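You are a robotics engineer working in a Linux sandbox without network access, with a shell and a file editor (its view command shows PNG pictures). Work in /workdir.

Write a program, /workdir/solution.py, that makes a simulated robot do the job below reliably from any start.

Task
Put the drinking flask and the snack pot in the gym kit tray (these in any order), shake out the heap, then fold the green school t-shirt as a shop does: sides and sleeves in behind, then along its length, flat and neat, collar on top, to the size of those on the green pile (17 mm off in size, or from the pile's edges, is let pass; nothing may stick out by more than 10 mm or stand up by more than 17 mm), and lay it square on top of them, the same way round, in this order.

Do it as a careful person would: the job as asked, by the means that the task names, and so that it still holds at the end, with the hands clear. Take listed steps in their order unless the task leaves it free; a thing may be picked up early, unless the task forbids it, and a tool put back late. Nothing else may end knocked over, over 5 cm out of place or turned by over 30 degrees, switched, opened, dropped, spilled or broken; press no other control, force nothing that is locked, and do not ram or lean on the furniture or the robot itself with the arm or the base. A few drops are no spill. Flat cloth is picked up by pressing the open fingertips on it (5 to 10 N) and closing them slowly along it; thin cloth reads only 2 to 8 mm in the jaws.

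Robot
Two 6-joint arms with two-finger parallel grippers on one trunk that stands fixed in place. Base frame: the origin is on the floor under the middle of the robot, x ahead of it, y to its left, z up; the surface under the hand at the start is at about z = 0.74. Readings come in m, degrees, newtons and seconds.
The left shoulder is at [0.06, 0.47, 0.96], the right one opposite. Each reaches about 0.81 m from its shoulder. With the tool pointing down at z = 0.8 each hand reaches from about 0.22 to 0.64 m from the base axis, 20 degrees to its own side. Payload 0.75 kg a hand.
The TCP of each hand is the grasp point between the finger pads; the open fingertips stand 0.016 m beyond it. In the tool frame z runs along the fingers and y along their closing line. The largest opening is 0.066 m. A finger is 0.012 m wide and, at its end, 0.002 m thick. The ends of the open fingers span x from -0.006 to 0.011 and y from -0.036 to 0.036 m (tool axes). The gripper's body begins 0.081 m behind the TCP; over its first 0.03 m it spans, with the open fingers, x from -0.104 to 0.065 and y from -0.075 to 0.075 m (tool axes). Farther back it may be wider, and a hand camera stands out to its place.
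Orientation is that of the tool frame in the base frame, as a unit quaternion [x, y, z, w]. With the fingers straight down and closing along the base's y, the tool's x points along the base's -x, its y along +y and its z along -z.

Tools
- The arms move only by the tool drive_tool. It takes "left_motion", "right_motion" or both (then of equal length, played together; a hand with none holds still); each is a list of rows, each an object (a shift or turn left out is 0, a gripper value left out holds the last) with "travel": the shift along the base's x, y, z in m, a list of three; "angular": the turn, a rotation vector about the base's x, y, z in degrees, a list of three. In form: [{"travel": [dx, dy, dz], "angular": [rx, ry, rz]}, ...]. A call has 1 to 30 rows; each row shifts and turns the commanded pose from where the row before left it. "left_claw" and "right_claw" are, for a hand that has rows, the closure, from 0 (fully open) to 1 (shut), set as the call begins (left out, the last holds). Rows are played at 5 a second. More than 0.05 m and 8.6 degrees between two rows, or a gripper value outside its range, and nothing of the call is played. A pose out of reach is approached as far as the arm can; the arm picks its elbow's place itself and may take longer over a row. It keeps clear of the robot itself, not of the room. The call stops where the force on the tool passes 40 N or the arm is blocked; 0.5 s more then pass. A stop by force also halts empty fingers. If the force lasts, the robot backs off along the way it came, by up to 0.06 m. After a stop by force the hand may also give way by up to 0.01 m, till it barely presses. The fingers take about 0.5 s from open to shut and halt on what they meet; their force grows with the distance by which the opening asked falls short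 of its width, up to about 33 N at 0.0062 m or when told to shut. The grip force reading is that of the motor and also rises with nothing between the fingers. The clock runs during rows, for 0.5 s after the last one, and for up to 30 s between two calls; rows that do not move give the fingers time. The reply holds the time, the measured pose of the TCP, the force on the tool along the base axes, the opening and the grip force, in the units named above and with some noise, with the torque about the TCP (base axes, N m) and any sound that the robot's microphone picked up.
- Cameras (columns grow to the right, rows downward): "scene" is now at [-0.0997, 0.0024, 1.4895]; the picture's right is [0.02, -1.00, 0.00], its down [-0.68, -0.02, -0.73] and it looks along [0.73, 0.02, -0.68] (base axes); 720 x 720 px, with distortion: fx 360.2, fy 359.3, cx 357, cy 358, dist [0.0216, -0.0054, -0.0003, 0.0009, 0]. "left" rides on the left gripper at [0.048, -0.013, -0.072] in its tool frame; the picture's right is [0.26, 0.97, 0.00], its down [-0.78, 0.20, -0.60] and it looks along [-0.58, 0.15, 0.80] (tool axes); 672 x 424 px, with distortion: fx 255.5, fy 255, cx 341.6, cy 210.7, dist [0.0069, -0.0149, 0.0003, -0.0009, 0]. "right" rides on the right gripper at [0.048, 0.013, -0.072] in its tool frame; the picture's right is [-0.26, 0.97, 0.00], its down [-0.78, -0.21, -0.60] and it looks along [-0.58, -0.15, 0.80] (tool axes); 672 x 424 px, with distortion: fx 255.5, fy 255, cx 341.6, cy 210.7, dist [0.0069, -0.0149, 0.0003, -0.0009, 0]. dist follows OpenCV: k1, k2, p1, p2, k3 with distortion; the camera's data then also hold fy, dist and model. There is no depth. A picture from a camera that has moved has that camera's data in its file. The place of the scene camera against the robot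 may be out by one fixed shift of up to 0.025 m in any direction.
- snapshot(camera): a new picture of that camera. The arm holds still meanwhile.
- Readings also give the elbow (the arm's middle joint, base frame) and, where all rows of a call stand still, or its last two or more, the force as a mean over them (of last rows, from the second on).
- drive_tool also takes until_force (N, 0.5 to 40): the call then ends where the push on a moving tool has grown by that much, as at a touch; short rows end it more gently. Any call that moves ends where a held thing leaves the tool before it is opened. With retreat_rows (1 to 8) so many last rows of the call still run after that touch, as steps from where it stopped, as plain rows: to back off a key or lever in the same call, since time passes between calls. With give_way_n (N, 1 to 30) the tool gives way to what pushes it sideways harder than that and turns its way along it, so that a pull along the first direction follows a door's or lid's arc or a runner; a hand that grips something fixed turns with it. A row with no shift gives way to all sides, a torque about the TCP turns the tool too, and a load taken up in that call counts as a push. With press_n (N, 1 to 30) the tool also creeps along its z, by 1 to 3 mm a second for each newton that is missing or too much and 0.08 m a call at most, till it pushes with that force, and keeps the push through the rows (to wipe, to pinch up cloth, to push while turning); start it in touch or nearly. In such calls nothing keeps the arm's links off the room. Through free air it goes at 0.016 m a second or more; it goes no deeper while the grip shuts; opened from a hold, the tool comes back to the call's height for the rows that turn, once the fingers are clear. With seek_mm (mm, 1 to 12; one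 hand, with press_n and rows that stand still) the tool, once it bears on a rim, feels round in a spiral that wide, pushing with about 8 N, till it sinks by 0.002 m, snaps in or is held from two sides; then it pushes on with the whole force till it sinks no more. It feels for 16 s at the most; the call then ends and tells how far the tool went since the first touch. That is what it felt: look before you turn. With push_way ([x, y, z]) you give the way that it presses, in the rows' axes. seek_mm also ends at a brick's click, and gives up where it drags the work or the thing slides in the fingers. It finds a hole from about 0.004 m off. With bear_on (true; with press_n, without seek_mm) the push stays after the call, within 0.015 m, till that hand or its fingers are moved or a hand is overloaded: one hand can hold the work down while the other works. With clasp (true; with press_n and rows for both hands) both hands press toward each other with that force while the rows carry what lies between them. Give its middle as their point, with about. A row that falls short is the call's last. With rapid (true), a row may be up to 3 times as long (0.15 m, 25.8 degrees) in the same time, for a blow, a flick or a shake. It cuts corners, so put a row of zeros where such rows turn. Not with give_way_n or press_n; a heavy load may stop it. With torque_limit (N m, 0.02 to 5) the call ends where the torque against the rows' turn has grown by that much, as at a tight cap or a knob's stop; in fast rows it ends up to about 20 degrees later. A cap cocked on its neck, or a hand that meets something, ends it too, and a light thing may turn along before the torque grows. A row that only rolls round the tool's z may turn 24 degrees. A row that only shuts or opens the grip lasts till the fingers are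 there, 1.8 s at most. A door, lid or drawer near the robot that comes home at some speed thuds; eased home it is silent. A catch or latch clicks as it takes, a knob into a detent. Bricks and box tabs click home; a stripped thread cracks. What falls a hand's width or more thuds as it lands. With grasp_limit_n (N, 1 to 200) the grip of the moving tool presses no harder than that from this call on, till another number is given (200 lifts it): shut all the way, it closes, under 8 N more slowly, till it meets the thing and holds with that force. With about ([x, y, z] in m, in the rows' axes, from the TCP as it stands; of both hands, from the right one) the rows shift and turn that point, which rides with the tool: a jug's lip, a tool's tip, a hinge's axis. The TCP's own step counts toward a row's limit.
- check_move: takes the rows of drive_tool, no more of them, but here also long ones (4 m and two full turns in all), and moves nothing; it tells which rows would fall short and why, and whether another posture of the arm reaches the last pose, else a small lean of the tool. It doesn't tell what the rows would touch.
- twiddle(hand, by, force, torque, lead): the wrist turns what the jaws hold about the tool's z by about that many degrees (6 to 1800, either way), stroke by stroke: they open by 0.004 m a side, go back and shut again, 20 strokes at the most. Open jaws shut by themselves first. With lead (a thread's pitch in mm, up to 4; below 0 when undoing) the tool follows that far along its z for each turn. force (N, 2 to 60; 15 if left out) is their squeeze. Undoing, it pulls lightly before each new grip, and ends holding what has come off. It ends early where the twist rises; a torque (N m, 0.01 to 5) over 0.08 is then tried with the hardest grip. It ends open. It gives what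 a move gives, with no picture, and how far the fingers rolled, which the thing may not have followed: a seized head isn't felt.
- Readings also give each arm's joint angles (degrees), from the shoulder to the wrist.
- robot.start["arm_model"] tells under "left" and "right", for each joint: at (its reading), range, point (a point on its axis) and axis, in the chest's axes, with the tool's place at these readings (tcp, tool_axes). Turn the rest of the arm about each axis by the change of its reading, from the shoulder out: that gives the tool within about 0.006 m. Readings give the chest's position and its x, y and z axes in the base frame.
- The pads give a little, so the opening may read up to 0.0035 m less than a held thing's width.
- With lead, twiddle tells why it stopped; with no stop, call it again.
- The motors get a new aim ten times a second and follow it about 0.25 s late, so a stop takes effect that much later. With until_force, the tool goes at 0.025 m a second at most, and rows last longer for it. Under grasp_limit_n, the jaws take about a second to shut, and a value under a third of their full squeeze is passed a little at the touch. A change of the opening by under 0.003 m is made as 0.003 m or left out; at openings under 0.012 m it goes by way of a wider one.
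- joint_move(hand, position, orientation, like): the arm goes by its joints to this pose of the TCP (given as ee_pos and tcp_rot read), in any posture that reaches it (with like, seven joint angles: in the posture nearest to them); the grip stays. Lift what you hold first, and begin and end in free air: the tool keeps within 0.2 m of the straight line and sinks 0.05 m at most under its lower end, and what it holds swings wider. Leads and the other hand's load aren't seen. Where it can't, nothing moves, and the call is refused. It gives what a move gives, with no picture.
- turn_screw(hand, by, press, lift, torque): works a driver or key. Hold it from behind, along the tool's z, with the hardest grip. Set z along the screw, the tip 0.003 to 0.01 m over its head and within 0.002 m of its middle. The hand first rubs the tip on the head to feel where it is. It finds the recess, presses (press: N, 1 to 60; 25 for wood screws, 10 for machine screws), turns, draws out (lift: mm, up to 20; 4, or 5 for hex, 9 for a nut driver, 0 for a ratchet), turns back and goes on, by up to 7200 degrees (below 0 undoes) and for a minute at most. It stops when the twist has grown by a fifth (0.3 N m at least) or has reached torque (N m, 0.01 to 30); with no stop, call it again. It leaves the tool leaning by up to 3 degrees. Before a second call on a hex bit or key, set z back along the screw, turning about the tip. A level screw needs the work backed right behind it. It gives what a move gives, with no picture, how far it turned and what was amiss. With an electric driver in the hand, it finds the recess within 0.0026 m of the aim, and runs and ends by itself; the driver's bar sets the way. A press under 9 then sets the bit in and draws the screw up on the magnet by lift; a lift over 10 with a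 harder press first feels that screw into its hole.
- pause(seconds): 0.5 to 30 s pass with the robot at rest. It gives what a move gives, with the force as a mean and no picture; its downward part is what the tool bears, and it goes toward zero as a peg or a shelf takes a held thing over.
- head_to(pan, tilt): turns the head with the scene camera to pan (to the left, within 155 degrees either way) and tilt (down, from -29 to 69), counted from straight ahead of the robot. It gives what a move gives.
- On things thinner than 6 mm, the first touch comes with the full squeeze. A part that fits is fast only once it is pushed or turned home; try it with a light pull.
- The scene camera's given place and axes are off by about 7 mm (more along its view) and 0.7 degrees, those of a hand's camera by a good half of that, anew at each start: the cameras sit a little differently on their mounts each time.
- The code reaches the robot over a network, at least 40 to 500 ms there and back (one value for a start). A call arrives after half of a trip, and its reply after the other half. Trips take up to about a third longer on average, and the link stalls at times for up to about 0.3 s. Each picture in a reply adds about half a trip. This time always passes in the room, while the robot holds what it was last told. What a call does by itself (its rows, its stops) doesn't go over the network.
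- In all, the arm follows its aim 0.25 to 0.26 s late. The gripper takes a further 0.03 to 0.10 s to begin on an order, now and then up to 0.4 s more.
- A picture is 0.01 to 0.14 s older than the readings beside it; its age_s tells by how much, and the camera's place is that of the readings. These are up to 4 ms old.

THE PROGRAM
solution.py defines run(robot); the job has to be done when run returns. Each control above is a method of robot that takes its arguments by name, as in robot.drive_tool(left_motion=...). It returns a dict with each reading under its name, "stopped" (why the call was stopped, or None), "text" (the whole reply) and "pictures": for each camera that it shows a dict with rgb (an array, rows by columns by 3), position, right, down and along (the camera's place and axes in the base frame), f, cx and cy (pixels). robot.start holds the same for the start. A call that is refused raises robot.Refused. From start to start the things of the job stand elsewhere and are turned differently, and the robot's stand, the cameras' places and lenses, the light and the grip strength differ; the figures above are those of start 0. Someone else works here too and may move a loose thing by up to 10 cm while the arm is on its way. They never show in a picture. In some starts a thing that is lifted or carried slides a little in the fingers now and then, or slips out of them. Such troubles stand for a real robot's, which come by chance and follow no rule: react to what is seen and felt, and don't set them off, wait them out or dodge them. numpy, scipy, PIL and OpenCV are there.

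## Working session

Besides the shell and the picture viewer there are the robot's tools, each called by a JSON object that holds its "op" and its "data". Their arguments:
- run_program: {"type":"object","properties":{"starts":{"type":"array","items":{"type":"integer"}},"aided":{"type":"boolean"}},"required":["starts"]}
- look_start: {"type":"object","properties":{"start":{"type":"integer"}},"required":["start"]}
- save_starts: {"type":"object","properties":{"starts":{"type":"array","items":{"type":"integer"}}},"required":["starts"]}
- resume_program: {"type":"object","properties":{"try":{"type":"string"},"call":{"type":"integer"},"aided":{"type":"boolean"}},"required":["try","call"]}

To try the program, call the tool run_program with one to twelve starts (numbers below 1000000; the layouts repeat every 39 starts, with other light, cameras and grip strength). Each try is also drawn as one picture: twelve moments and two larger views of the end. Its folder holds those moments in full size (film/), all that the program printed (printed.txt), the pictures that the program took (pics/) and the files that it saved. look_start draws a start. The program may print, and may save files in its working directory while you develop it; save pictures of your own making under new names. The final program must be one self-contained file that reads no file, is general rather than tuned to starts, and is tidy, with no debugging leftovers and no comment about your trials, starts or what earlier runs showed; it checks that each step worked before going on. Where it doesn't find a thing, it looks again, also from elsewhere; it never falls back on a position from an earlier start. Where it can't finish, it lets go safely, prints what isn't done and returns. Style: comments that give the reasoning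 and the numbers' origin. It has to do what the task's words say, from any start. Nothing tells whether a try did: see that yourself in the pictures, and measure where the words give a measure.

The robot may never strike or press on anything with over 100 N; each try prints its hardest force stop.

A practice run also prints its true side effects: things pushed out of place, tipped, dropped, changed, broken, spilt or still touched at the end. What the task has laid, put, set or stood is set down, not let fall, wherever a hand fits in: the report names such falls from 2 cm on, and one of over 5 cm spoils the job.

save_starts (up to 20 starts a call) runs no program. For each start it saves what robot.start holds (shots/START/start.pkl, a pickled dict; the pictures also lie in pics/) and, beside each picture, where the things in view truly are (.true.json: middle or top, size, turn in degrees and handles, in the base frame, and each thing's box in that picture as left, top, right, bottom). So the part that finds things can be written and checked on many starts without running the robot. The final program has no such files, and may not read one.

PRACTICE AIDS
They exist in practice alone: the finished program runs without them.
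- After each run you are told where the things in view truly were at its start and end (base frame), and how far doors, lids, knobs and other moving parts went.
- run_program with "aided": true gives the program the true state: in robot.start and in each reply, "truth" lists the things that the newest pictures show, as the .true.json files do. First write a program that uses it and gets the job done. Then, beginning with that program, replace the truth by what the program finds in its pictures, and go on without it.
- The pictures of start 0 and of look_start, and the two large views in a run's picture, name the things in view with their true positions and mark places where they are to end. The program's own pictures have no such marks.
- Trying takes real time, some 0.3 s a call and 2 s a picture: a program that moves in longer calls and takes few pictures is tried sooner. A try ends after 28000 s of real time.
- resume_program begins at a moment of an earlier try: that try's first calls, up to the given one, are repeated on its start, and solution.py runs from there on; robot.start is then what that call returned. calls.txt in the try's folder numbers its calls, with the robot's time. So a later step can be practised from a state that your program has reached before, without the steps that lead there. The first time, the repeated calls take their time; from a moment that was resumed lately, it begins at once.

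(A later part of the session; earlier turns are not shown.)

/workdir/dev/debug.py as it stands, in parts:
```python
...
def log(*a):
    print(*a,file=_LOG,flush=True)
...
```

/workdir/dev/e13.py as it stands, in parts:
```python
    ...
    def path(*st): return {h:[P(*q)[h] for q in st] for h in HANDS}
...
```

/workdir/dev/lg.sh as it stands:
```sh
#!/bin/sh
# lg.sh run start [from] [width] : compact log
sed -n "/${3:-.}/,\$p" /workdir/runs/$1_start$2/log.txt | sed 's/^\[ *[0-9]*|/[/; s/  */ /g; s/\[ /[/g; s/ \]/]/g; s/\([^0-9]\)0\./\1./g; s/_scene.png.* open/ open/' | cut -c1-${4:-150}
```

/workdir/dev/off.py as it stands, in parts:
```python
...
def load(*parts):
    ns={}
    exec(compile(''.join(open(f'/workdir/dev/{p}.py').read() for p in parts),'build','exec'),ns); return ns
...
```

```bash
cd /workdir/dev; cat e11.py; echo -----; cat e12.py | head -60; cat /tmp/t/dry.py; cat /tmp/t/tv.py; cat /tmp/t/all.py
```

```text
PACKET_WIDE, PACKET_LONG = 0.182, 0.220
TOP_EDGE = np.array([[0.352, 0.195], [0.352 - 0.027, 0.195 - 0.0135]])
def other(hand): return "left" if hand=="right" else "right"
def xy(b,h): return b.tip(h)[:2]

def print_faces_robot(bench):
    view=bench.look()
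    left, right = bench.tip("left"), bench.tip("right")
    share, drop = np.meshgrid(np.linspace(0.2, 0.8, 50), np.linspace(0.0, 0.25, 70))
    sheet = right + (left - right) * share[..., None] - UP * drop[..., None]
    yellow = view.sample(likeness(view, bench.balance, (35, 85), 0.3, 20), sheet) > 0.5
    log('sun cells', yellow.sum())
    return yellow.sum() > 25

def must(b,grips,opening=0.036,**k):
    """grips: hand: (edge point, inward unit, yaw)"""
    for attempt in range(3):
        got=pinch(b,{h:(p+d*(0.016+0.006*attempt),yaw) for h,(p,d,yaw) in grips.items()},opening=opening+0.005*attempt,pressed=attempt>0,**k)
        grips={h:p for h,p in grips.items() if h not in got}
        if not grips: return
        log('MISSED',list(grips)); let_go(b,list(grips),0.04)
    raise Trouble('missed')

def plain(c,p):
    d=c.inwards(p); return p,d,bearing(d)

def clear(b,hands=HANDS,opening=0.036):
    let_go(b,hands,opening)
    b.go({h:[(b.aim[h][0]+UP*0.07,None),aloft(h,np.array([0.33,0.34*SIDE[h]+0.02]),0.15)] for h in hands})

def to_diagonal(b,see):
    c=see(0.012)
    C,A=c.corners(0.03); C=np.array([p for p in C if c.inwards(p)[0]>-0.6 and pinch_turn('left',*c.grip_at(p))])
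    if not len(C): C=c.outline[[np.argmax(c.outline[:,1])]]
    tip=C[np.argmax(np.linalg.norm(C-c.middle,axis=1))]
    for k in range(2):
        log('ONE',np.round(tip,3))
        must(b,{'left':plain(c,tip)},0.042); draw_out(b)
        c=see(); here=xy(b,'left')
        tip=c.outline[np.argmax(np.linalg.norm(c.outline-here,axis=1))]; L=np.linalg.norm(tip-here); log('strip',round(L,3))
        if L>0.39 and holding(b,['left']): break
        if k==1: raise Trouble('strip')
        let_go(b,['left'])
    must(b,{'right':plain(c,tip)},0.042)
    for k in range(4):
        stop=lay_by_ends(b); log('ENDS',stop)
        if stop or len(holding(b))<2: raise Trouble('lost')
        c=see(); pose,misfit=c.pose_beyond(xy(b,'left'),xy(b,'right')); log('found',round(misfit,4),np.round(pose,3))
        if misfit<0.009 and abs(wrap(pose[2]))<60: return pose
        if misfit<0.009 and abs(wrap(pose[2]))>150:
            h='left'; p=c.corner_near(*on_shirt(pose,CORNERS['hem',-1]))
        else:
            p=c.outline[np.argmax(c.outline[:,0])]; h=min(HANDS,key=lambda h:np.linalg.norm(p-xy(b,h)))
        let_go(b,[h]); must(b,{h:plain(c,p)},0.042)
    raise Trouble('no diagonal')

def by_top_edge(b,see,pose,pile):
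    clear(b); c=see(); grips={}
    for h in HANDS:
        p,inner=on_shirt(pose,TOP_EDGE*(1,SIDE[h])); q=c.nearest(p); log('T',h,np.round(p,3),np.round(q,3))
        grips[h]=(q,unit(inner-p),pose[2]-35*SIDE[h])
    must(b,grips)
    wide=np.linalg.norm(xy(b,'left')-xy(b,'right'))+0.015; log('span',wide)
    mid=pile[1]+0.345
    ys={h:mid+SIDE[h]*wide/2 for h in HANDS}
    stop=hang(b,ys,(0.45,0.44))
    if stop or len(holding(b))<2: raise Trouble('lost')
    if print_faces_robot(b):
        b.go(abreast(ys,(0.66,0.42)))
        b.go(abreast(ys,(0.63,0.33),(0.48,0.16),(0.36,0.06),(0.29,0.012)),speed=0.4,rapid=True,rows=[2,4,3,3])
        return np.array([0.63,mid,180.])
    ys={h:0.01+SIDE[h]*wide/2 for h in HANDS}
    b.go(abreast(ys,(0.24,0.41)))
    b.go(abreast(ys,(0.26,0.33),(0.41,0.16),(0.53,0.06),(0.60,0.012)),speed=0.4,rapid=True,rows=[2,4,3,3])
    return np.array([0.26,0.01,0.])

def arc(start,across,reach,short=0.012,end=0.012,top=0.75):
    run=2*reach-short
    return [(at(start+across*run*s,k*reach+up),None) for s,k,up in ((.12,.6*top,.02),(.5,top,.02),(.85,.5*top,end),(1,0,end))]

def fold_sleeves(b,see,pose):
    for h in ('right','left'):
        out=way(pose[2]+90); out*=np.sign(out[1])*SIDE[h]
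        start=xy(b,h); d=(start-pose[:2])@out-PACKET_WIDE/2; log('SLEEVE',h,round(d,3))
        b.go({h:arc(start,-out,d)},speed=0.15); b.picture(h)
        clear(b,[h]); see()

def fold_hem_sides(b,see,pose):
    c=see(); grips={}; outs={}
    for h in HANDS:
        side=np.sign(way(pose[2]+90)[1])*SIDE[h]; outs[h]=way(pose[2]+90)*side
        tip,inner=on_shirt(pose,CORNERS['hem',side]); p=c.corner_near(tip,inner); log('HEM',h,np.round(tip,3),p)
        grips[h]=(p,unit(inner-tip),bearing(inner-tip)+90)
    must(b,grips,least_lean=24)
    b.go({h:arc(xy(b,h),-outs[h],(xy(b,h)-pose[:2])@outs[h]-PACKET_WIDE/2) for h in HANDS},speed=0.12); see()
    clear(b)

def extent(cloth,yaw):
    uv=cloth.points@np.array([way(yaw),way(yaw+90)]).T
    return np.percentile(uv,0.3,axis=0),np.percentile(uv,99.7,axis=0),uv

def fold_length(b,see,yaw):
    cloth=see(); lo,hi,uv=extent(cloth,yaw); A=np.array([way(yaw),way(yaw+90)])
    band=uv[uv[:,0]<lo[0]+0.06]; vl,vh=np.percentile(band[:,1],(1,99)); u0=np.percentile(band[:,0],6)-0.003
    log('STRIP',np.round(lo,3),np.round(hi,3),'hem',round(u0,3),round(vl,3),round(vh,3))
    grips={}
    for v,s in ((vl,1),(vh,-1)):
        h='right' if s*A[1,1]>0 else 'left'; d=unit((1,s))@A
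        grips[h]=(np.array([u0,v])@A+d*0.006,d,bearing(d)+90)
    must(b,grips,opening=0.044,least_lean=20)
    crease=hi[0]-PACKET_LONG; paths={}
    for h in HANDS:
        start=xy(b,h); paths[h]=arc(start,A[0],crease-start@A[0],0.015,0.022,0.8)
        paths[h][-1]=(paths[h][-1][0],tool(-70*SIDE[h],20))
    b.go(paths,speed=0.18); b.look()
    clear(b)

def carry(b,see,yaw,pile):
    cloth=see(0.012); lo,hi,uv=extent(cloth,yaw); A=np.array([way(yaw),way(yaw+90)]); h='right'
    band=uv[uv[:,0]<lo[0]+0.06]; v=np.percentile(band[:,1],(1,99)).mean()
    log('PACKET',np.round(lo,3),np.round(hi,3),np.round(hi-lo,3))
    spot=np.array([lo[0]+0.012,v])@A; g=wrap(yaw,180)+90; turn=tool(g,15)
    b.go({h:[(at(spot,0.1),turn),(at(spot,0.04),None)]},claw=1-0.054/0.066); b.picture(h)
    b.move({h:[(at(spot,0.018)-b.lag(h),None)]},speed=0.06)
    b.move({h:[(None,None)]},rows=[5],**PRESS); b.picture(h)
    b.move({h:[(None,None)]},claw=1); b.picture(h); b.look()
    if not holding(b,[h]): raise Trouble('missed crease')
    b.aim[h]=(np.r_[b.aim[h][0][:2],b.tip(h)[2]-0.008],b.aim[h][1])
    b.go({h:[(at(spot+A[0]*0.03,0.08),None),(at(spot+A[0]*0.10,0.22),tool(g)),(at(spot+A[0]*0.08,0.32),None)]},speed=0.15); b.look()
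    def P(a,up): return at(pile[:2]+way(pile[2])*a,0.048+up)
    e=pile[2]+(90 if abs(wrap(yaw))>90 else -90)
    b.go({h:[((b.aim[h][0]+P(0.125,0.27))/2,tool((g+e)/2)),(P(0.125,0.27),tool(e))]}); b.look()
    b.go({h:[(P(0.12,0.2),None),(P(0.09,0.16),None),(P(0.02,0.09),None)]},speed=0.12); b.look()
    b.go({h:[(P(-0.04,0.04),None),(P(-0.085,0.014),tool(e,15,pile[2]))]},speed=0.1); b.look()
    let_go(b,[h],0.05); b.picture(h)
    b.go({h:[(b.aim[h][0]+(-0.02,0,0.08),None),(at((0.3,-0.05),0.25),tool())]}); b.go({h:[(PARK[h]+(0,-0.15,0.05),None)]}); b.look()

def folds(b,see,pose,pile):
    c=see(); pose=c.fit(pose,EDGE[EDGE[:,0]<0.22]); gaps=c.gaps(on_shirt(pose,EDGE)); log('FLAT',np.round(pose,3),'bad',np.mean(np.abs(gaps)>0.012).round(2),np.abs(gaps).max().round(3))
    pickle.dump(pose,open('pose.pkl','wb'))
    if np.mean(np.abs(gaps[EDGE[:,0]<0.22])>0.02)>0.3: raise Trouble('not flat')
    fold_sleeves(b,see,pose); fold_hem_sides(b,see,pose); fold_length(b,see,pose[2]); carry(b,see,pose[2],pile)

@guarded
def run(robot):
    b=resumed(robot,'015_start43'); pile=pickle.load(open('/workdir/runs/015_start43/pile.pkl','rb')); pickle.dump(pile,open('pile.pkl','wb'))
    def see(h=0.005): return Cloth(b.look(),b.balance,pile,h)
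    c=see(); pose,misfit=c.pose_beyond(xy(b,'left'),xy(b,'right')); log('found',round(misfit,4),np.round(pose,3))
    pose=by_top_edge(b,see,pose,pile)
    folds(b,see,pose,pile)
-----

PACKET_WIDE, PACKET_LONG = 0.182, 0.220
TOP_EDGE = np.array([[0.352, 0.195], [0.352 - 0.027, 0.195 - 0.0135]])
def other(hand): return "left" if hand=="right" else "right"
def xy(b,h): return b.tip(h)[:2]

def print_faces_robot(bench):
    view=bench.look()
    left, right = bench.tip("left"), bench.tip("right")
    share, drop = np.meshgrid(np.linspace(0.2, 0.8, 50), np.linspace(0.0, 0.25, 70))
    sheet = right + (left - right) * share[..., None] - UP * drop[..., None]
    yellow = view.sample(likeness(view, bench.balance, (35, 85), 0.3, 20), sheet) > 0.5
    log('sun cells', yellow.sum())
    return yellow.sum() > 25

def must(b,grips,opening=0.036,**k):
    """grips: hand: (edge point, inward unit, yaw)"""
    for attempt in range(3):
        got=pinch(b,{h:(p+d*(0.016+0.006*attempt),yaw) for h,(p,d,yaw) in grips.items()},opening=opening+0.005*attempt,pressed=attempt>0,**k)
        grips={h:p for h,p in grips.items() if h not in got}
        if not grips: return
        log('MISSED',list(grips)); let_go(b,list(grips),0.04)
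    raise Trouble('missed')

def plain(c,p):
    d=c.inwards(p); return p,d,bearing(d)

def clear(b,hands=HANDS,opening=0.036):
    let_go(b,hands,opening)
    b.go({h:[(b.aim[h][0]+UP*0.07,None),aloft(h,np.array([0.33,0.34*SIDE[h]+0.02]),0.15)] for h in hands})


LINE = PACKET_WIDE/2
def holding_at(h,p,height,yaw):
    tip,turn=aloft(h,np.asarray(p,float),height)
    return tip,tool(yaw,np.degrees(np.arccos(-turn.apply(UP)[2])),outwards(h,p))

def lay_by_line(b,near=0.27,hem=-0.085,shakes=1):
    wide=np.linalg.norm(xy(b,'left')-xy(b,'right'))+0.012; log('span',round(wide,3))
    line=bearing(xy(b,'left')-xy(b,'right'))
    ys={'right':hem,'left':hem+wide}
    yaw={h:outwards(h,(0.45,ys[h]))+np.clip(wrap(yaw_of(b.wish[h])+90-line-outwards(h,(0.45,ys[h]))),-100,100) for h in HANDS}; log('yaws',yaw)
    def P(*st): return {h:[holding_at(h,(x,ys[h]),z,yaw[h]) for x,z in st] for h in HANDS}
    up=P((0.42,0.46))
    b.go({h:[(b.aim[h][0]+UP*0.1,None)]+up[h] for h in HANDS})
    stop=shake(b,HANDS,shakes)
    if stop or len(holding(b))<2: raise Trouble('lost')
    faces=print_faces_robot(b)
    paths=P((0.61,0.42),(0.59,0.32),(0.51,0.18),(0.40,0.08),(near,0.01))
    for h in HANDS: paths[h][-1][0][1]-=SIDE[h]*0.005
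    b.go(paths,speed=0.7,rows=[2,2,2,3,4],rapid=True)
    return faces

def flat_pose(b,see,held):
    c=see()
    line=unit(held['left']-held['right']); yaw=bearing(line)
    pose=np.r_[held['right']-line*0.015+way(yaw-90)*LINE,yaw]
    edge=EDGE[EDGE[:,1]<LINE-0.03]
    pose=c.fit(pose,edge); gaps=c.gaps(on_shirt(pose,edge))
    log('FLAT',np.round(pose,3),'bad',np.mean(np.abs(gaps)>0.012).round(2),np.abs(gaps).max().round(3),'sun',len(c.sun),'area',round(c.area,4))
import sys; sys.path[:0]=['/workdir/dev','/workdir']; sys.dont_write_bytecode=True
import solution,fake,cam,pickle
from solution import *
solution._LOG=open('/tmp/t/dry.log','w')
def cal(s): s.balance=table_grey(s.look()); s.hand_balance=table_grey(View(s.picture('right')))
solution.Bench.calibrate=cal
F=fake.Fake(); b=Bench(F); b.calibrate(); b.park()
def synth(poly):
    c=Cloth.__new__(Cloth); m=np.zeros(PLAN.shape[:2],np.uint8); cv2.fillPoly(m,[np.round(to_plan(poly))[:,::-1].astype(np.int32)],1)
    c.mask=m>0; c.points=PLAN[c.mask]; c.middle=c.points.mean(0); c.area=c.mask.sum()*CELL**2
    c.outside=(ndimage.distance_transform_edt(~c.mask)-ndimage.distance_transform_edt(c.mask))*CELL
    o=max(cv2.findContours(m,cv2.RETR_EXTERNAL,cv2.CHAIN_APPROX_NONE)[0],key=len); c.outline=resampled(from_plan(o[:,0,::-1]),CELL); return c
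def S(poly): return lambda h=0: synth(poly)
"""tv.py RUN START n1,n2,.. [cols] [x0 x1 y0 y1 px h] : top views with truth marks"""
import sys; sys.path.insert(0,'/workdir/dev')
from off import *
ns=load('motion','camera')
d=rundir(sys.argv[1],sys.argv[2]); fix=cal(d)[0]; P=pickle.load(open(d+'/pics.pkl','rb'))
S=[p for p in P if 'scene' in p['file']]
a=[float(x) for x in sys.argv[5:]] or [.19,.72,-.3,.34,.0012,.005]
ims=[];L=[]
for n in sys.argv[3].split(','):
    p=S[int(n)] if n[0]=='-' else [p for p in S if int(p['file'][:3])==int(n)][0]
    v=ns['View'](picture(f"{d}/pics/{p['file']}"),fix)
    im,dr,to=plan(ns,v,x=a[:2],y=a[2:4],px=a[4],h=a[5])
    for t in p['truth'] or []:
        if t['name']=='green school t-shirt':
            for k,c in enumerate(t['own_corners']+[t['neck']]):
                u,w=to(c); dr.ellipse((u-2,w-2,u+2,w+2),outline=(255,255,255)); dr.text((u+4,w),'HHSSN'[k]+'%d'%round((c[2]-.74)*1000),fill=(255,255,255))
            L.append('%s top %.3f open %.2f'%(p['file'][:3],t['top_z'],t['lies_open'])); break
    else: L.append(p['file'][:3])
    ims.append(im)
mont(ims,int(sys.argv[4]) if len(sys.argv)>4 else 2,'/tmp/p.png',L)
"""all.py RUN START [from_no] [to_no] [cols]: every picture of a run, scene ones cropped"""
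import sys,re,os; sys.path.insert(0,'/workdir/dev')
from off import *
d=rundir(sys.argv[1],sys.argv[2]); a=[int(x) for x in sys.argv[3:]]+[0,9999,4][len(sys.argv)-3:]
ims=[];L=[]
for f in re.findall(r'pic (\d+_\w+.png)',open(d+'/log.txt').read()):
    if not a[0]<=int(f[:3])<=a[1]: continue
    im=Image.open(d+'/pics/'+f)
    ims.append((im.crop((160,270,580,535)) if 'scene' in f else im).resize((400,252),Image.LANCZOS)); L.append(f[:5])
mont(ims,a[2],'/tmp/o.png',L)
```

View /workdir/start0/pics/000_scene.png

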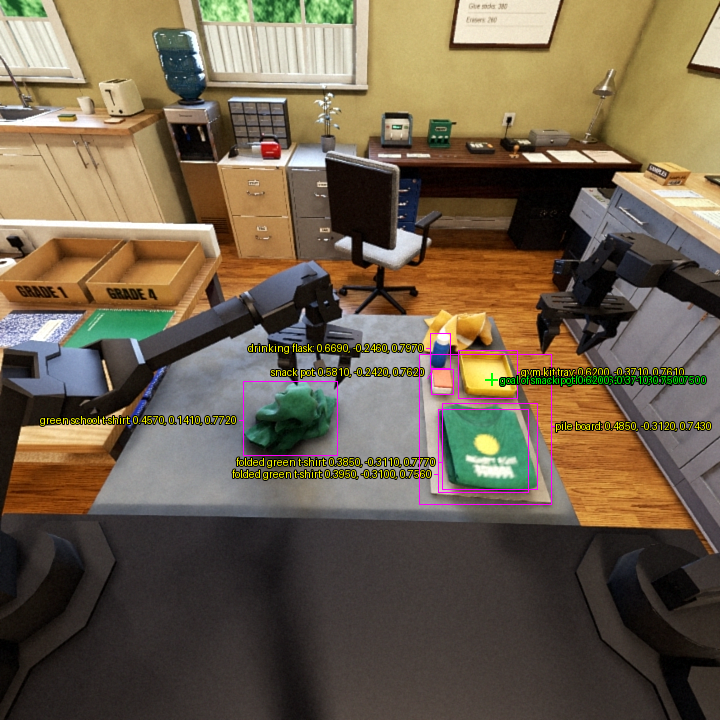

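```bash
cd /workdir; python3 /tmp/t/all.py 023 43 0 9999 4; dev/lg.sh 023 43 . 170
```

```text
resume at 187.7 ['arm_model', 'chest axes', 'chest position', 'clock']
 pic 130 open .47 top .772
STRIP [-.098 -.434] [.321 -.265] [.418 .169]
[190.8] turn_strip L [.346 .239 .786] e=[-1 0 6] l=9 F=[0 -1 3] w=.0 R [.349 -.011 .784] e=[0 -1 4] l=10 F=[1 2 3] w=.0
[192.0] turn_strip L [.347 .239 .753] e=[-1 -1 5] l=9 F=[0 -1 4] w=.0 R [.35 -.011 .753] e=[0 -2 3] l=11 F=[1 2 4] w=.0
[193.4] turn_strip L [.347 .239 .748] e=[-1 -1 0] l=9 F=[0 -1 4] w=.0 R [.35 -.011 .744] e=[0 -2 -6] l=10 F=[-2 -2 4] w=.0
[200.1] turn_strip L [.349 -.033 .744] e=[3 3 -1] l=11 F=[-5 11 6] w=.0 R [.591 -.018 .746] e=[-3 5 5] l=31 F=[-12 -8 8] w=.0
 pic 136 open .46 top .771
[203.8] turn_strip L [.329 .218 .894] e=[-1 -2 -6] l=14 F=[6 -6 -3] w=.0 R [.33 -.28 .9] e=[0 0 0] l=15 F=[6 4 -1] w=.0
 pic 138 open .47 top .771
STRIP [.25 -.134] [.67 .034] [.42 .168] [-.124 .027]
[206.1] press_shut L [.277 .023 .779] e=[-3 -1 -1] l=24 F=[0 -1 3] w=40.1 R [.284 -.093 .785] e=[-2 -1 5] l=24 F=[0 1 4] w=40.1
[207.3] press_shut L [.279 .025 .751] e=[-3 0 -2] l=24 F=[0 1 5] w=40.1 R [.283 -.094 .75] e=[-4 -4 2] l=24 F=[-4 -4 4] w=40.1
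[209.1] press_shut L [.281 .022 .745] e=[-1 -3 -8] l=25 F=[-4 7 12] w=39.6 R [.286 -.09 .746] e=[-1 0 -1] l=25 F=[-4 -5 10] w=39.6
[211.1] press_shut L [.285 .023 .745] e=[2 -2 -8] l=25 F=[-1 3 10] w=3.8 R [.288 -.091 .746] e=[1 -1 -2] l=25 F=[-3 -3 8] w=4.3
 pic 143_left.png
 pic 144_right.png
[213.9] fold_over L [.238 .026 .917] e=[-1 3 -13] l=23 F=[1 -2 -6] w=3.6 R [.244 -.1 .924] e=[-2 -5 -6] l=23 F=[2 2 -6] w=4.1
 pic 146 open .36 top .943
[216.1] fold_over L [.365 .033 .848] e=[-4 2 -2] l=23 F=[-7 6 2] w=3.6 R [.371 -.092 .852] e=[-5 -3 2] l=24 F=[-6 -5 2] w=4.1
 pic 148 open .29 top .87
[218.5] fold_over L [.455 .035 .759] e=[-7 0 -1] l=24 F=[-10 7 4] w=3.8 R [.463 -.085 .762] e=[-5 -1 2] l=24 F=[-10 -5 4] w=4.1
 pic 150 open .26 top .79
[219.7] let_go L [.457 .035 .758] e=[-5 0 -2] l=24 F=[-7 4 2] w=17.8 R [.465 -.086 .762] e=[-4 -2 2] l=24 F=[-9 -6 3] w=18.0
[223.3] fold_over L [.33 .222 .898] e=[0 -2 -2] l=24 F=[6 -4 -3] w=17.8 R [.332 -.291 .902] e=[2 1 2] l=24 F=[8 4 -2] w=18.0
 pic 153 open .26 top .792
PACKET [.314 -.135] [.526 .036] [.212 .172] [-.132 .033]
[226.8] press_shut R [.422 -.101 .785] e=[1 -2 5] l=12 F=[1 1 4] w=46.1
[228.0] press_shut R [.422 -.1 .759] e=[2 -4 5] l=12 F=[2 0 4] w=46.1
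[229.8] press_shut R [.422 -.099 .745] e=[2 -3 -10] l=12 F=[-2 -4 12] w=46.3
[235.4] press_shut R [.422 -.095 .745] e=[2 1 -9] l=13 F=[-2 -2 9] w=7.7
 pic 159_right.png
 pic 160 open .25 top .789
[239.3] drag_on R [.355 -.194 .835] e=[-1 -1 -5] l=34 F=[7 5 -6] w=7.2 L [.418 .162 .899] e=[-2 2 -1] l=25 F=[-7 5 0] w=65.8
 pic 162 open .2 top .859
 pic 163_left.png
[241.1] drag_on R [.36 -.253 .834] e=[-1 0 -1] l=40 F=[6 2 -4] w=7.2
 pic 165 open .21 top .856
 pic 166_left.png
[243.1] drag_on R [.367 -.312 .814] e=[-1 1 4] l=45 F=[-1 2 4] w=7.2
 pic 168 open .22 top .841
[244.8] drag_on R [.374 -.385 .802] e=[-2 2 4] l=46 F=[-5 1 3] w=7.2
 pic 170 open .25 top .838
[246.4] let_go R [.374 -.385 .802] e=[-2 2 4] l=46 F=[3 -1 1] w=30.2
[249.2] drag_on R [.304 -.55 .992] e=[4 0 2] l=1 F=[7 -4 1] w=30.2 L [.376 -.018 .856] e=[-4 2 -4] l=34 F=[-6 7 3] w=65.8
 pic 173 open .25 top .837
 pic 174_left.png
```

View /tmp/o.png

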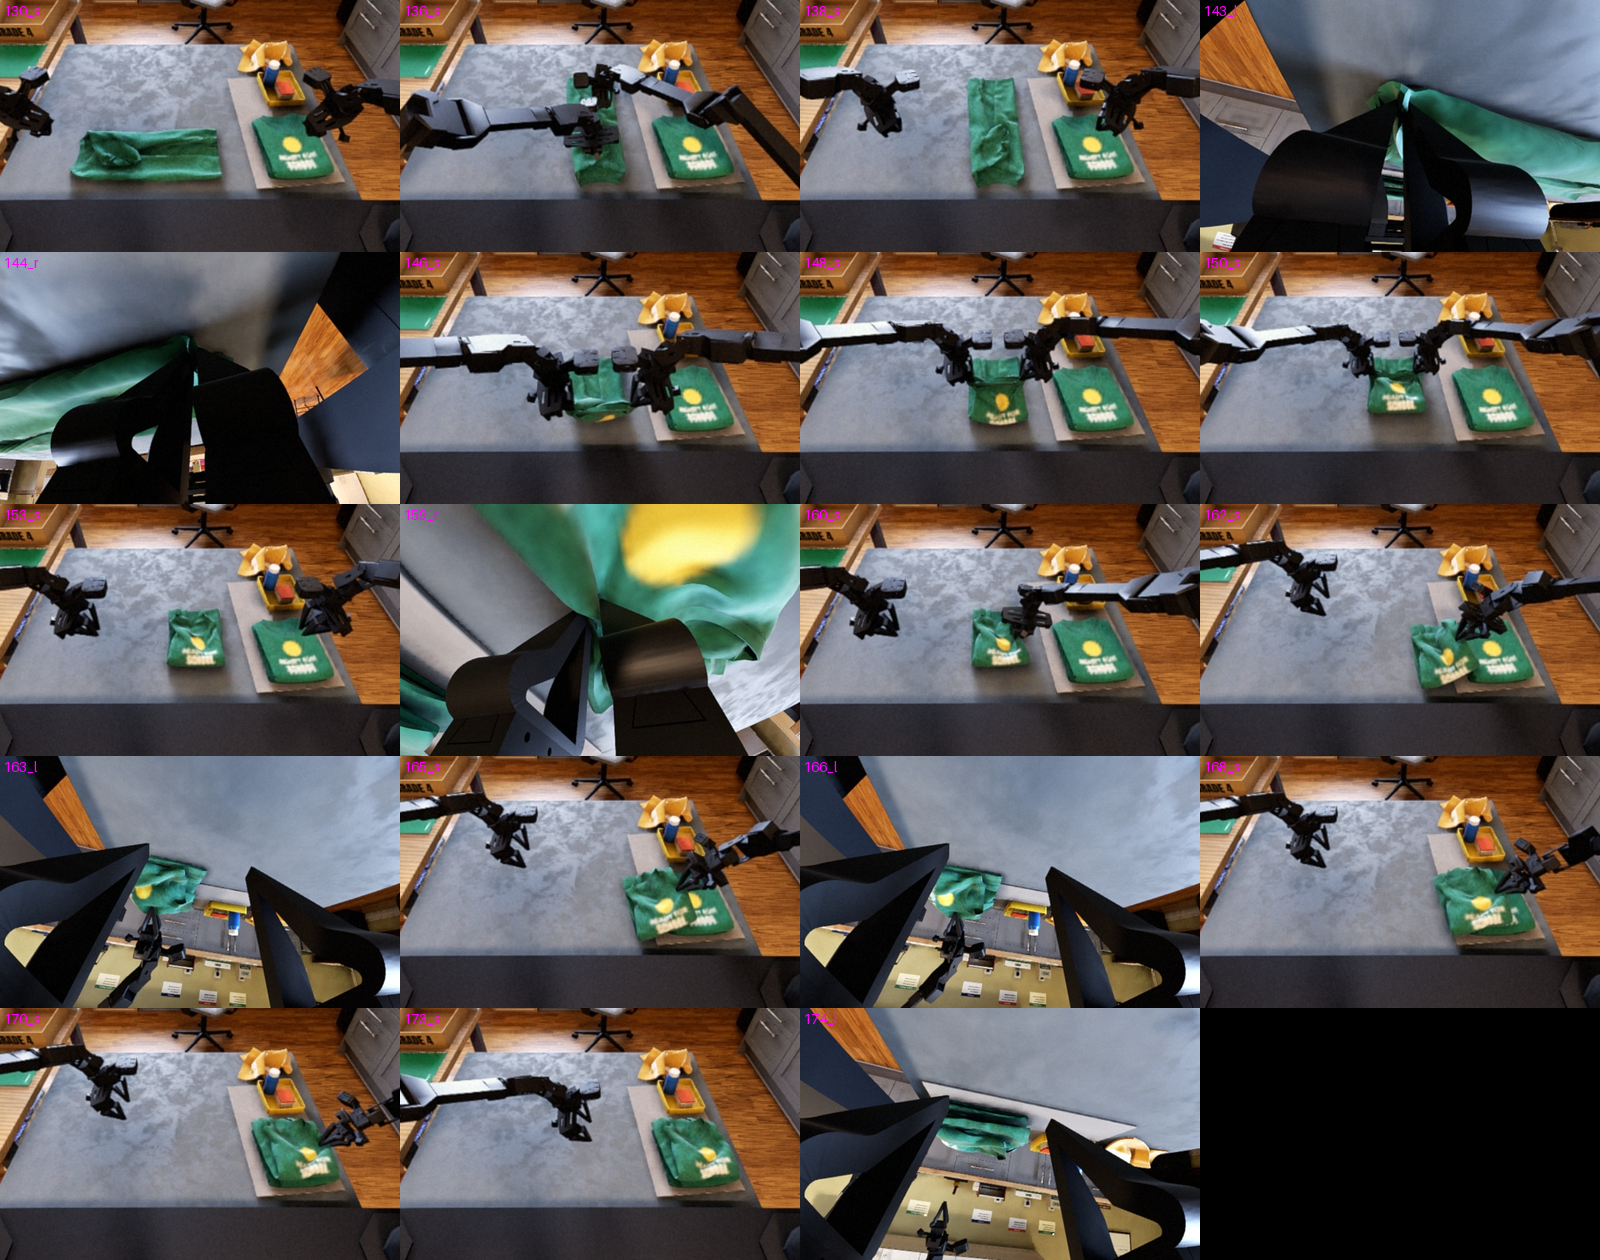

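```bash
cd /workdir; python3 /tmp/t/tv.py 023 43 138,153,162,173 2 .2 .7 -.45 .1 .0008 .02; cp /tmp/p.png /tmp/p1.png; python3 /tmp/t/all.py 018 43 0 9999 4; dev/lg.sh 018 43 SIDE2 150 | head -24
```

```text
SIDE2 [[.567, .199], [.561, .202], [.498, -.088], [.49, -.088]]
[165.1] pinch L [.546 .21 .773] e=[-1 0 3] l=2 F=[2 0 3] w=39.8 R [.478 -.079 .771] e=[0 -1 1] l=1 F=[1 1 4] w=39.8
[166.3] pinch L [.545 .21 .747] e=[-3 0 1] l=2 F=[-6 3 4] w=39.8 R [.476 -.08 .745] e=[-2 -4 -2] l=1 F=[-11 -10 4] w=39.8
[167.9] pinch L [.549 .209 .742] e=[0 -2 -4] l=2 F=[-4 2 11] w=39.4 R [.48 -.078 .741] e=[1 -1 -5] l=1 F=[-10 -9 12] w=39.8
[173.5] pinch L [.55 .208 .742] e=[1 -2 -4] l=1 F=[-1 0 9] w=4.3 R [.479 -.074 .741] e=[0 2 -5] l=1 F=[-3 -1 10] w=3.4
 pic 116_left.png
 pic 117_right.png
near crease -.083
[177.6] second_side L [.316 .2 .758] e=[1 -1 6] l=1 F=[1 -2 4] w=4.3 R [.406 -.083 .745] e=[1 -6 -7] l=1 F=[10 10 -3] w=3.4
 pic 119 open .46 top .775
[184.4] let_go L [.316 .201 .757] e=[0 0 5] l=1 F=[-3 1 0] w=26.2 R [.404 -.082 .745] e=[-1 -5 -7] l=2 F=[7 7 0] w=26.4
[187.2] clear L [.328 .357 .892] e=[-2 -3 2] l=17 F=[7 -2 0] w=26.2 R [.331 -.319 .891] e=[1 1 1] l=17 F=[6 4 -2] w=26.4
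 pic 123 open .47 top .772
 pic 124_left.png
 pic 125_right.png
```

View /tmp/p1.png

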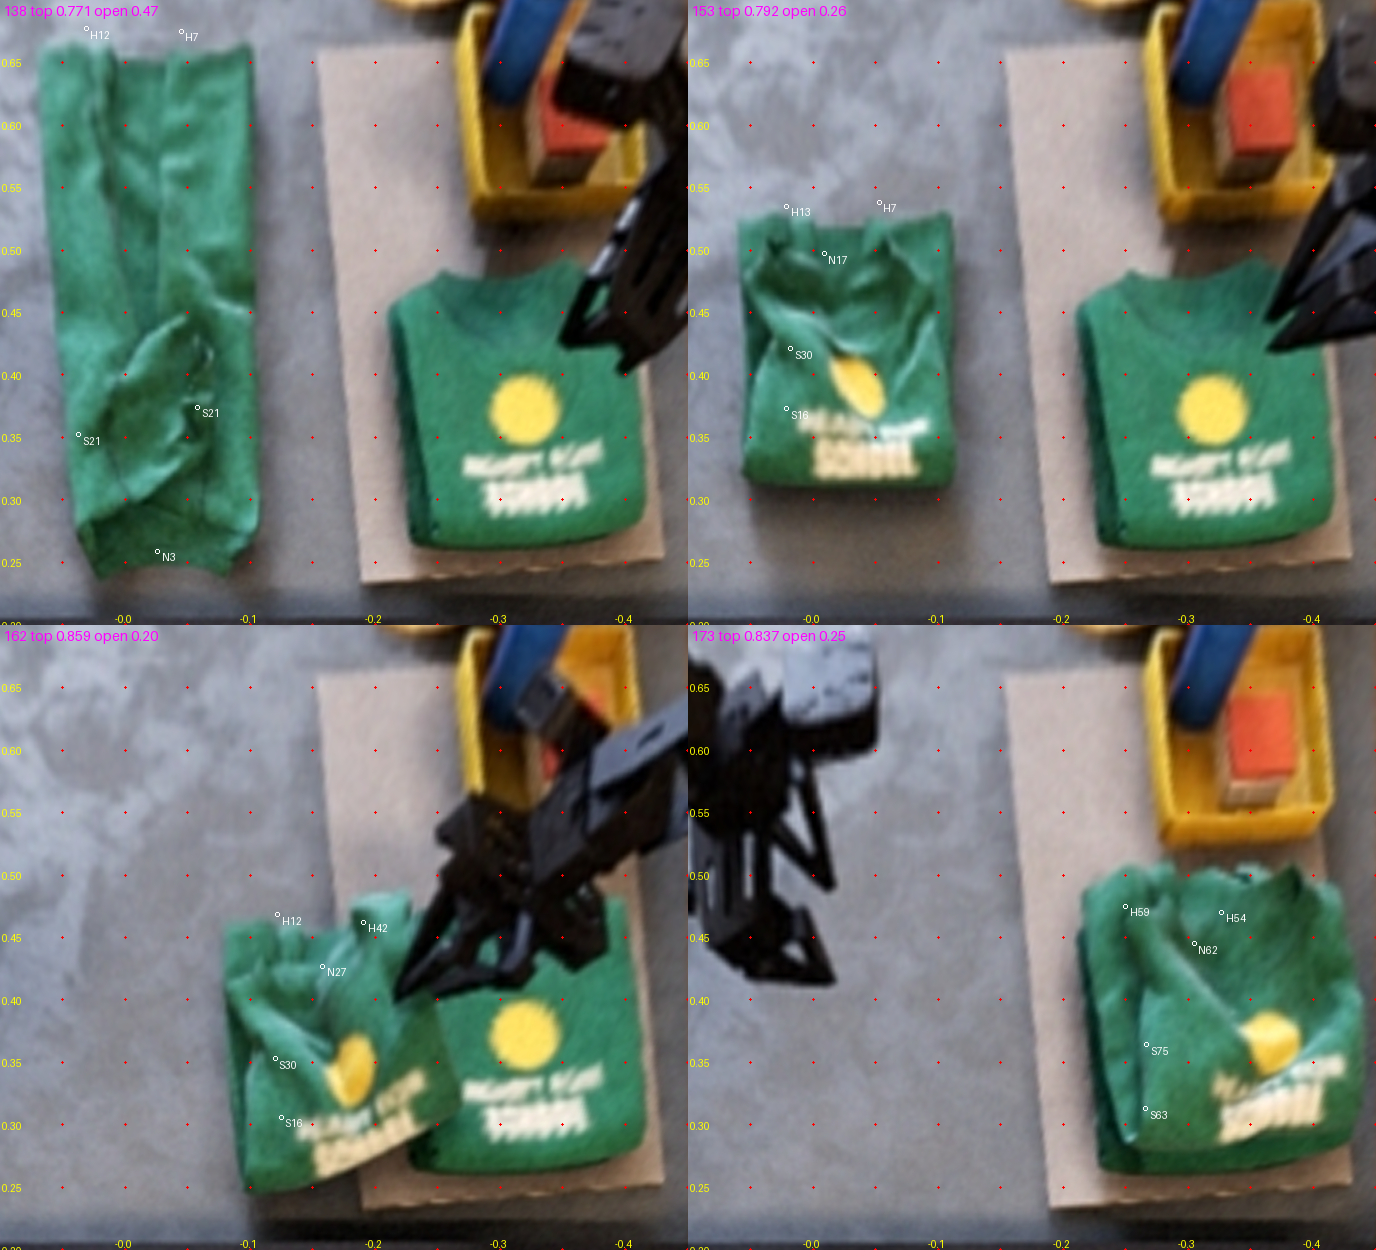

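View /tmp/o.png

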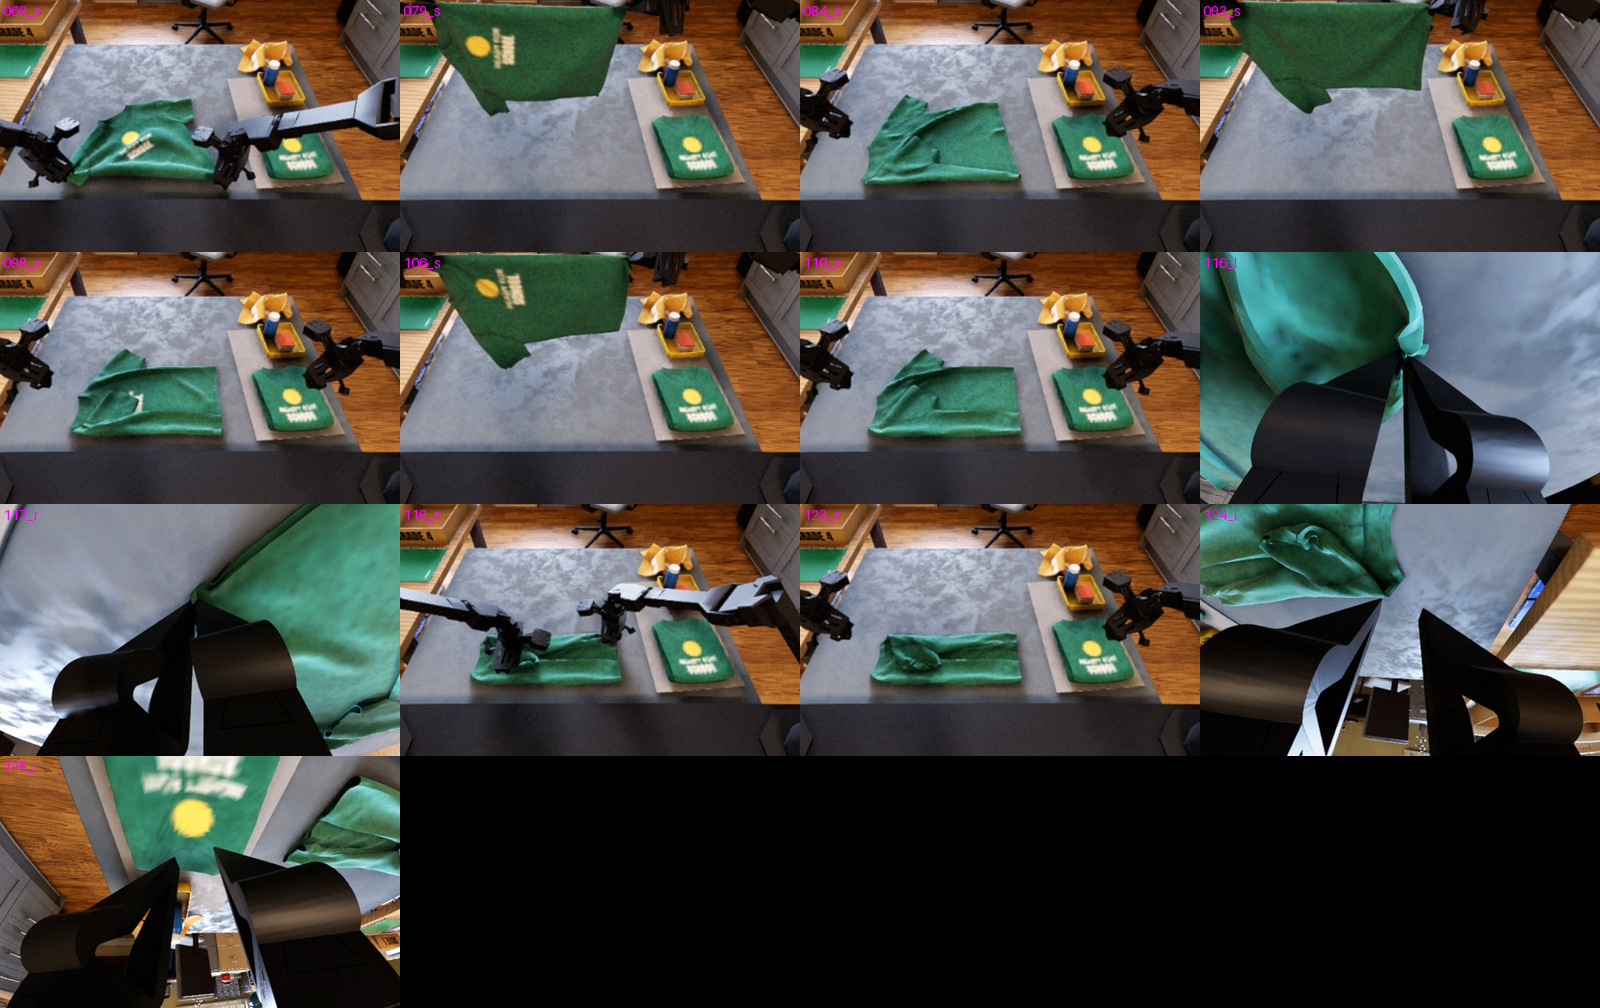

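```bash
cd /workdir; python3 /tmp/t/tv.py 023 43 165,168,170,173 2 .2 .55 -.48 -.12 .0007 .075; python3 - <<'E'
import pickle
P=pickle.load(open('/workdir/runs/023_start43/pics.pkl','rb'))
for t in P[-1]['truth'] or []: print(t)
print()
for t in P[-2]['truth'] or []:
    if 'shirt' in t['name']: print(t)
E
ls runs/023_start43; cat runs/023_start43/printed.txt
```

```text
{'name': 'drinking flask', 'centre': [0.648, -0.31, 0.801], 'size': [0.044, 0.044, 0.103], 'yaw': -85.0, 'tilt': 0, 'foot_top_z': [0.75, 0.853]}
{'name': 'gym tray', 'top': [0.614, -0.34, 0.75], 'size': [0.124, 0.144], 'yaw': -85.0}
{'name': 'snack pot', 'centre': [0.598, -0.351, 0.766], 'size': [0.05, 0.064, 0.033], 'yaw': -85.0, 'tilt': 0, 'foot_top_z': [0.75, 0.783]}
{'name': 'green school t-shirt', 'centre': [0.356, -0.312, 0.803], 'corners': [[0.265, -0.239, 0.808], [0.281, -0.408, 0.805], [0.449, -0.386, 0.818], [0.469, -0.209, 0.777]], 'top_z': 0.837, 'own_corners': [[0.475, -0.25, 0.799], [0.47, -0.327, 0.794], [0.364, -0.267, 0.815], [0.313, -0.266, 0.803]], 'lies_open': 0.25, 'neck': [0.445, -0.305, 0.802]}
{'name': 'folded green t-shirt', 'centre': [0.385, -0.305, 0.756], 'size': [0.189, 0.229, 0.021], 'yaw': -87.0, 'tilt': 0, 'foot_top_z': [0.744, 0.768]}
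{'name': 'folded green t-shirt', 'centre': [0.374, -0.326, 0.777], 'size': [0.189, 0.229, 0.021], 'yaw': -82.0, 'tilt': 0, 'foot_top_z': [0.767, 0.788]}
{'name': 'pile board', 'centre': [0.473, -0.299, 0.743], 'size': [0.25, 0.44, 0.006], 'yaw': -85.0, 'tilt': 0, 'foot_top_z': [0.74, 0.746]}
{'name': 'gym kit tray', 'centre': [0.614, -0.34, 0.761], 'size': [0.13, 0.15, 0.03], 'yaw': -85.0, 'tilt': 0, 'foot_top_z': [0.746, 0.776]}

{'name': 'green school t-shirt', 'centre': [0.356, -0.312, 0.803], 'corners': [[0.265, -0.239, 0.808], [0.281, -0.408, 0.805], [0.449, -0.386, 0.818], [0.469, -0.209, 0.777]], 'top_z': 0.837, 'own_corners': [[0.475, -0.25, 0.799], [0.47, -0.327, 0.794], [0.364, -0.267, 0.815], [0.313, -0.266, 0.803]], 'lies_open': 0.25, 'neck': [0.445, -0.305, 0.802]}
{'name': 'folded green t-shirt', 'centre': [0.385, -0.305, 0.756], 'size': [0.189, 0.229, 0.021], 'yaw': -87.0, 'tilt': 0, 'foot_top_z': [0.744, 0.768]}
{'name': 'folded green t-shirt', 'centre': [0.374, -0.326, 0.777], 'size': [0.189, 0.229, 0.021], 'yaw': -82.0, 'tilt': 0, 'foot_top_z': [0.767, 0.788]}
cal.pkl
calls.txt
film
film.png
log.txt
pics
pics.pkl
printed.txt
solution.py
states.pkl
```

View /tmp/p.png

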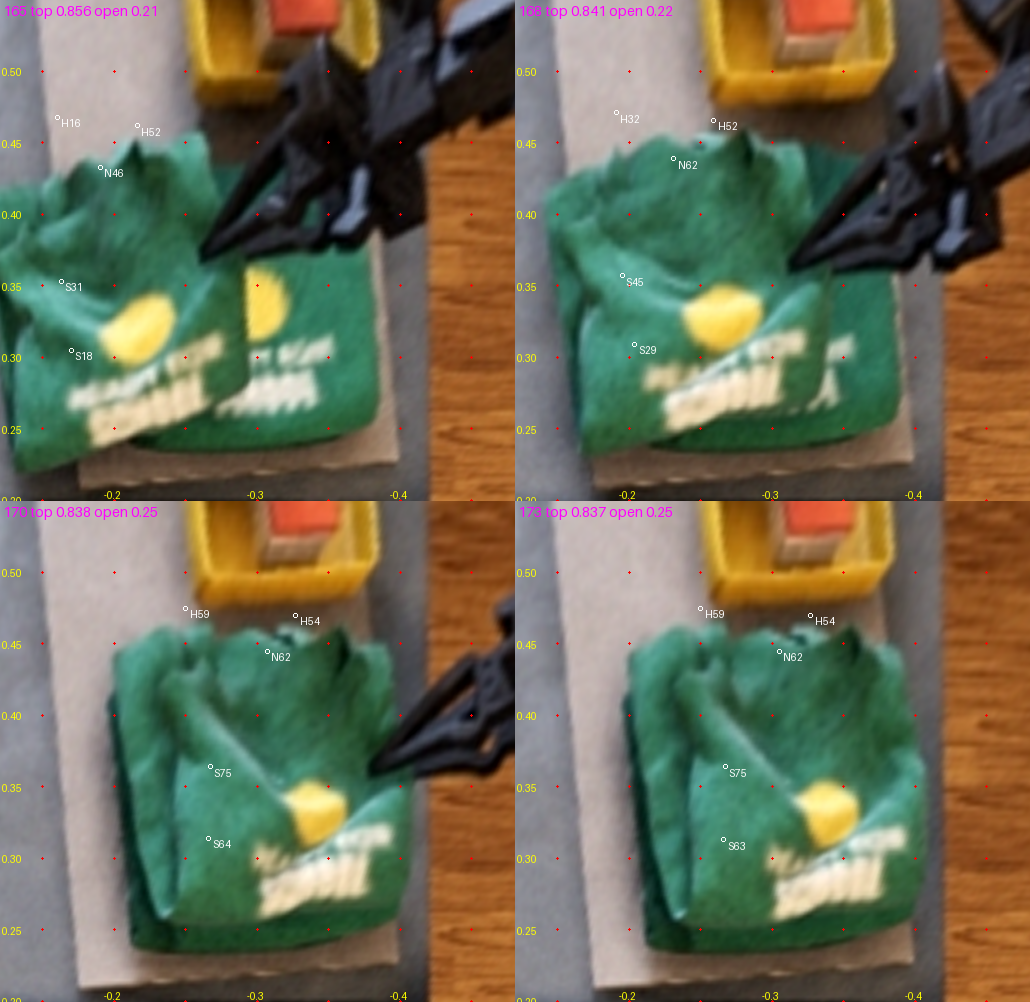

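```bash
cd /workdir/runs; nproc; for d in 006* 007* 008* 012* 015* 018* 021* 023*; do python3 - "$d" <<'E'
import re,sys,os,time
d=sys.argv[1]
try:
    L=re.findall(r'^\[ *(\d+)\| *([\d.]+)\]',open(d+'/log.txt').read(),re.M)
    t=os.path.getmtime(d+'/log.txt')
    print(d,'wall',L[-1][0],'sim',round(float(L[-1][1])-float(L[0][1])),'start',time.strftime('%H:%M',time.gmtime(t-int(L[-1][0]))),'end',time.strftime('%H:%M',time.gmtime(t)),'pics',len([f for f in os.listdir(d+'/pics') if f.endswith('png')]))
except Exception as e: print(d,e)
E
done; dev=1; cd /workdir; sed -n 1,200p runs/023_start43/log.txt | cut -c1-28 | grep -v pic | tr '\n' ' '
```

```text
2
006_start0 wall 39 sim 28 start 15:19 end 15:20 pics 14
006_start11 wall 39 sim 28 start 15:19 end 15:20 pics 14
006_start2 wall 40 sim 31 start 15:19 end 15:20 pics 14
006_start4 wall 39 sim 28 start 15:19 end 15:20 pics 14
006_start5 wall 38 sim 27 start 15:19 end 15:20 pics 14
006_start8 wall 36 sim 24 start 15:19 end 15:20 pics 14
007_start12 wall 146 sim 53 start 15:38 end 15:40 pics 19
007_start13 wall 157 sim 82 start 15:39 end 15:41 pics 27
007_start14 wall 81 sim 32 start 15:39 end 15:40 pics 12
007_start15 wall 128 sim 61 start 15:39 end 15:41 pics 19
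007_start17 wall 152 sim 58 start 15:38 end 15:40 pics 20
007_start18 wall 142 sim 74 start 15:39 end 15:41 pics 30
007_start19 wall 56 sim 19 start 15:38 end 15:39 pics 9
007_start20 wall 140 sim 50 start 15:38 end 15:40 pics 19
007_start21 wall 134 sim 48 start 15:38 end 15:40 pics 18
007_start22 wall 141 sim 76 start 15:39 end 15:41 pics 22
007_start33 wall 255 sim 137 start 15:38 end 15:42 pics 37
007_start35 wall 38 sim 15 start 15:39 end 15:39 pics 8
008_start39 wall 983 sim 105 start 15:54 end 16:10 pics 17
008_start40 wall 309 sim 51 start 15:54 end 15:59 pics 12
008_start42 wall 873 sim 102 start 15:54 end 16:08 pics 20
008_start43 wall 684 sim 89 start 15:57 end 16:08 pics 17
008_start51 wall 967 sim 101 start 15:54 end 16:10 pics 17
008_start53 wall 912 sim 91 start 15:54 end 16:09 pics 15
008_start58 wall 674 sim 70 start 15:54 end 16:05 pics 14
008_start74 wall 1050 sim 122 start 15:56 end 16:14 pics 20
012_start39 wall 1839 sim 137 start 16:41 end 17:12 pics 26
012_start40 wall 1781 sim 144 start 16:41 end 17:11 pics 19
012_start42 wall 1854 sim 135 start 16:41 end 17:12 pics 26
012_start43 wall 1911 sim 148 start 16:41 end 17:13 pics 27
012_start58 wall 1900 sim 155 start 16:41 end 17:13 pics 26
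012_start74 wall 1769 sim 137 start 16:41 end 17:11 pics 22
015_start40 wall 275 sim 88 start 17:37 end 17:42 pics 22
015_start43 wall 714 sim 152 start 17:37 end 17:49 pics 25
018_start43 wall 514 sim 98 start 18:27 end 18:35 pics 14
021_start43 wall 622 sim 101 start 19:18 end 19:29 pics 18
023_start43 wall 501 sim 58 start 19:55 end 20:03 pics 20
resume at 187.7 ['arm_model' STRIP [-0.098 -0.434] [ 0.32 [   8|190.8] turn_strip   L  [  14|192.0] turn_strip   L  [  24|193.4] turn_strip   L  [  92|200.1] turn_strip   L  [ 107|203.8] turn_strip   L  STRIP [ 0.25  -0.134] [0.67  [ 113|206.1] press_shut   L  [ 120|207.3] press_shut   L  [ 140|209.1] press_shut   L  [ 164|211.1] press_shut   L  [ 189|213.9] fold_over    L  [ 205|216.1] fold_over    L  [ 233|218.5] fold_over    L  [ 245|219.7] let_go       L  [ 265|223.3] fold_over    L  PACKET [ 0.314 -0.135] [0.52 [ 272|226.8] press_shut   R  [ 277|228.0] press_shut   R  [ 289|229.8] press_shut   R  [ 344|235.4] press_shut   R  [ 389|239.3] drag_on      R  [ 407|241.1] drag_on      R  [ 434|243.1] drag_on      R  [ 462|244.8] drag_on      R  [ 490|246.4] let_go       R  [ 501|249.2] drag_on      R  
```

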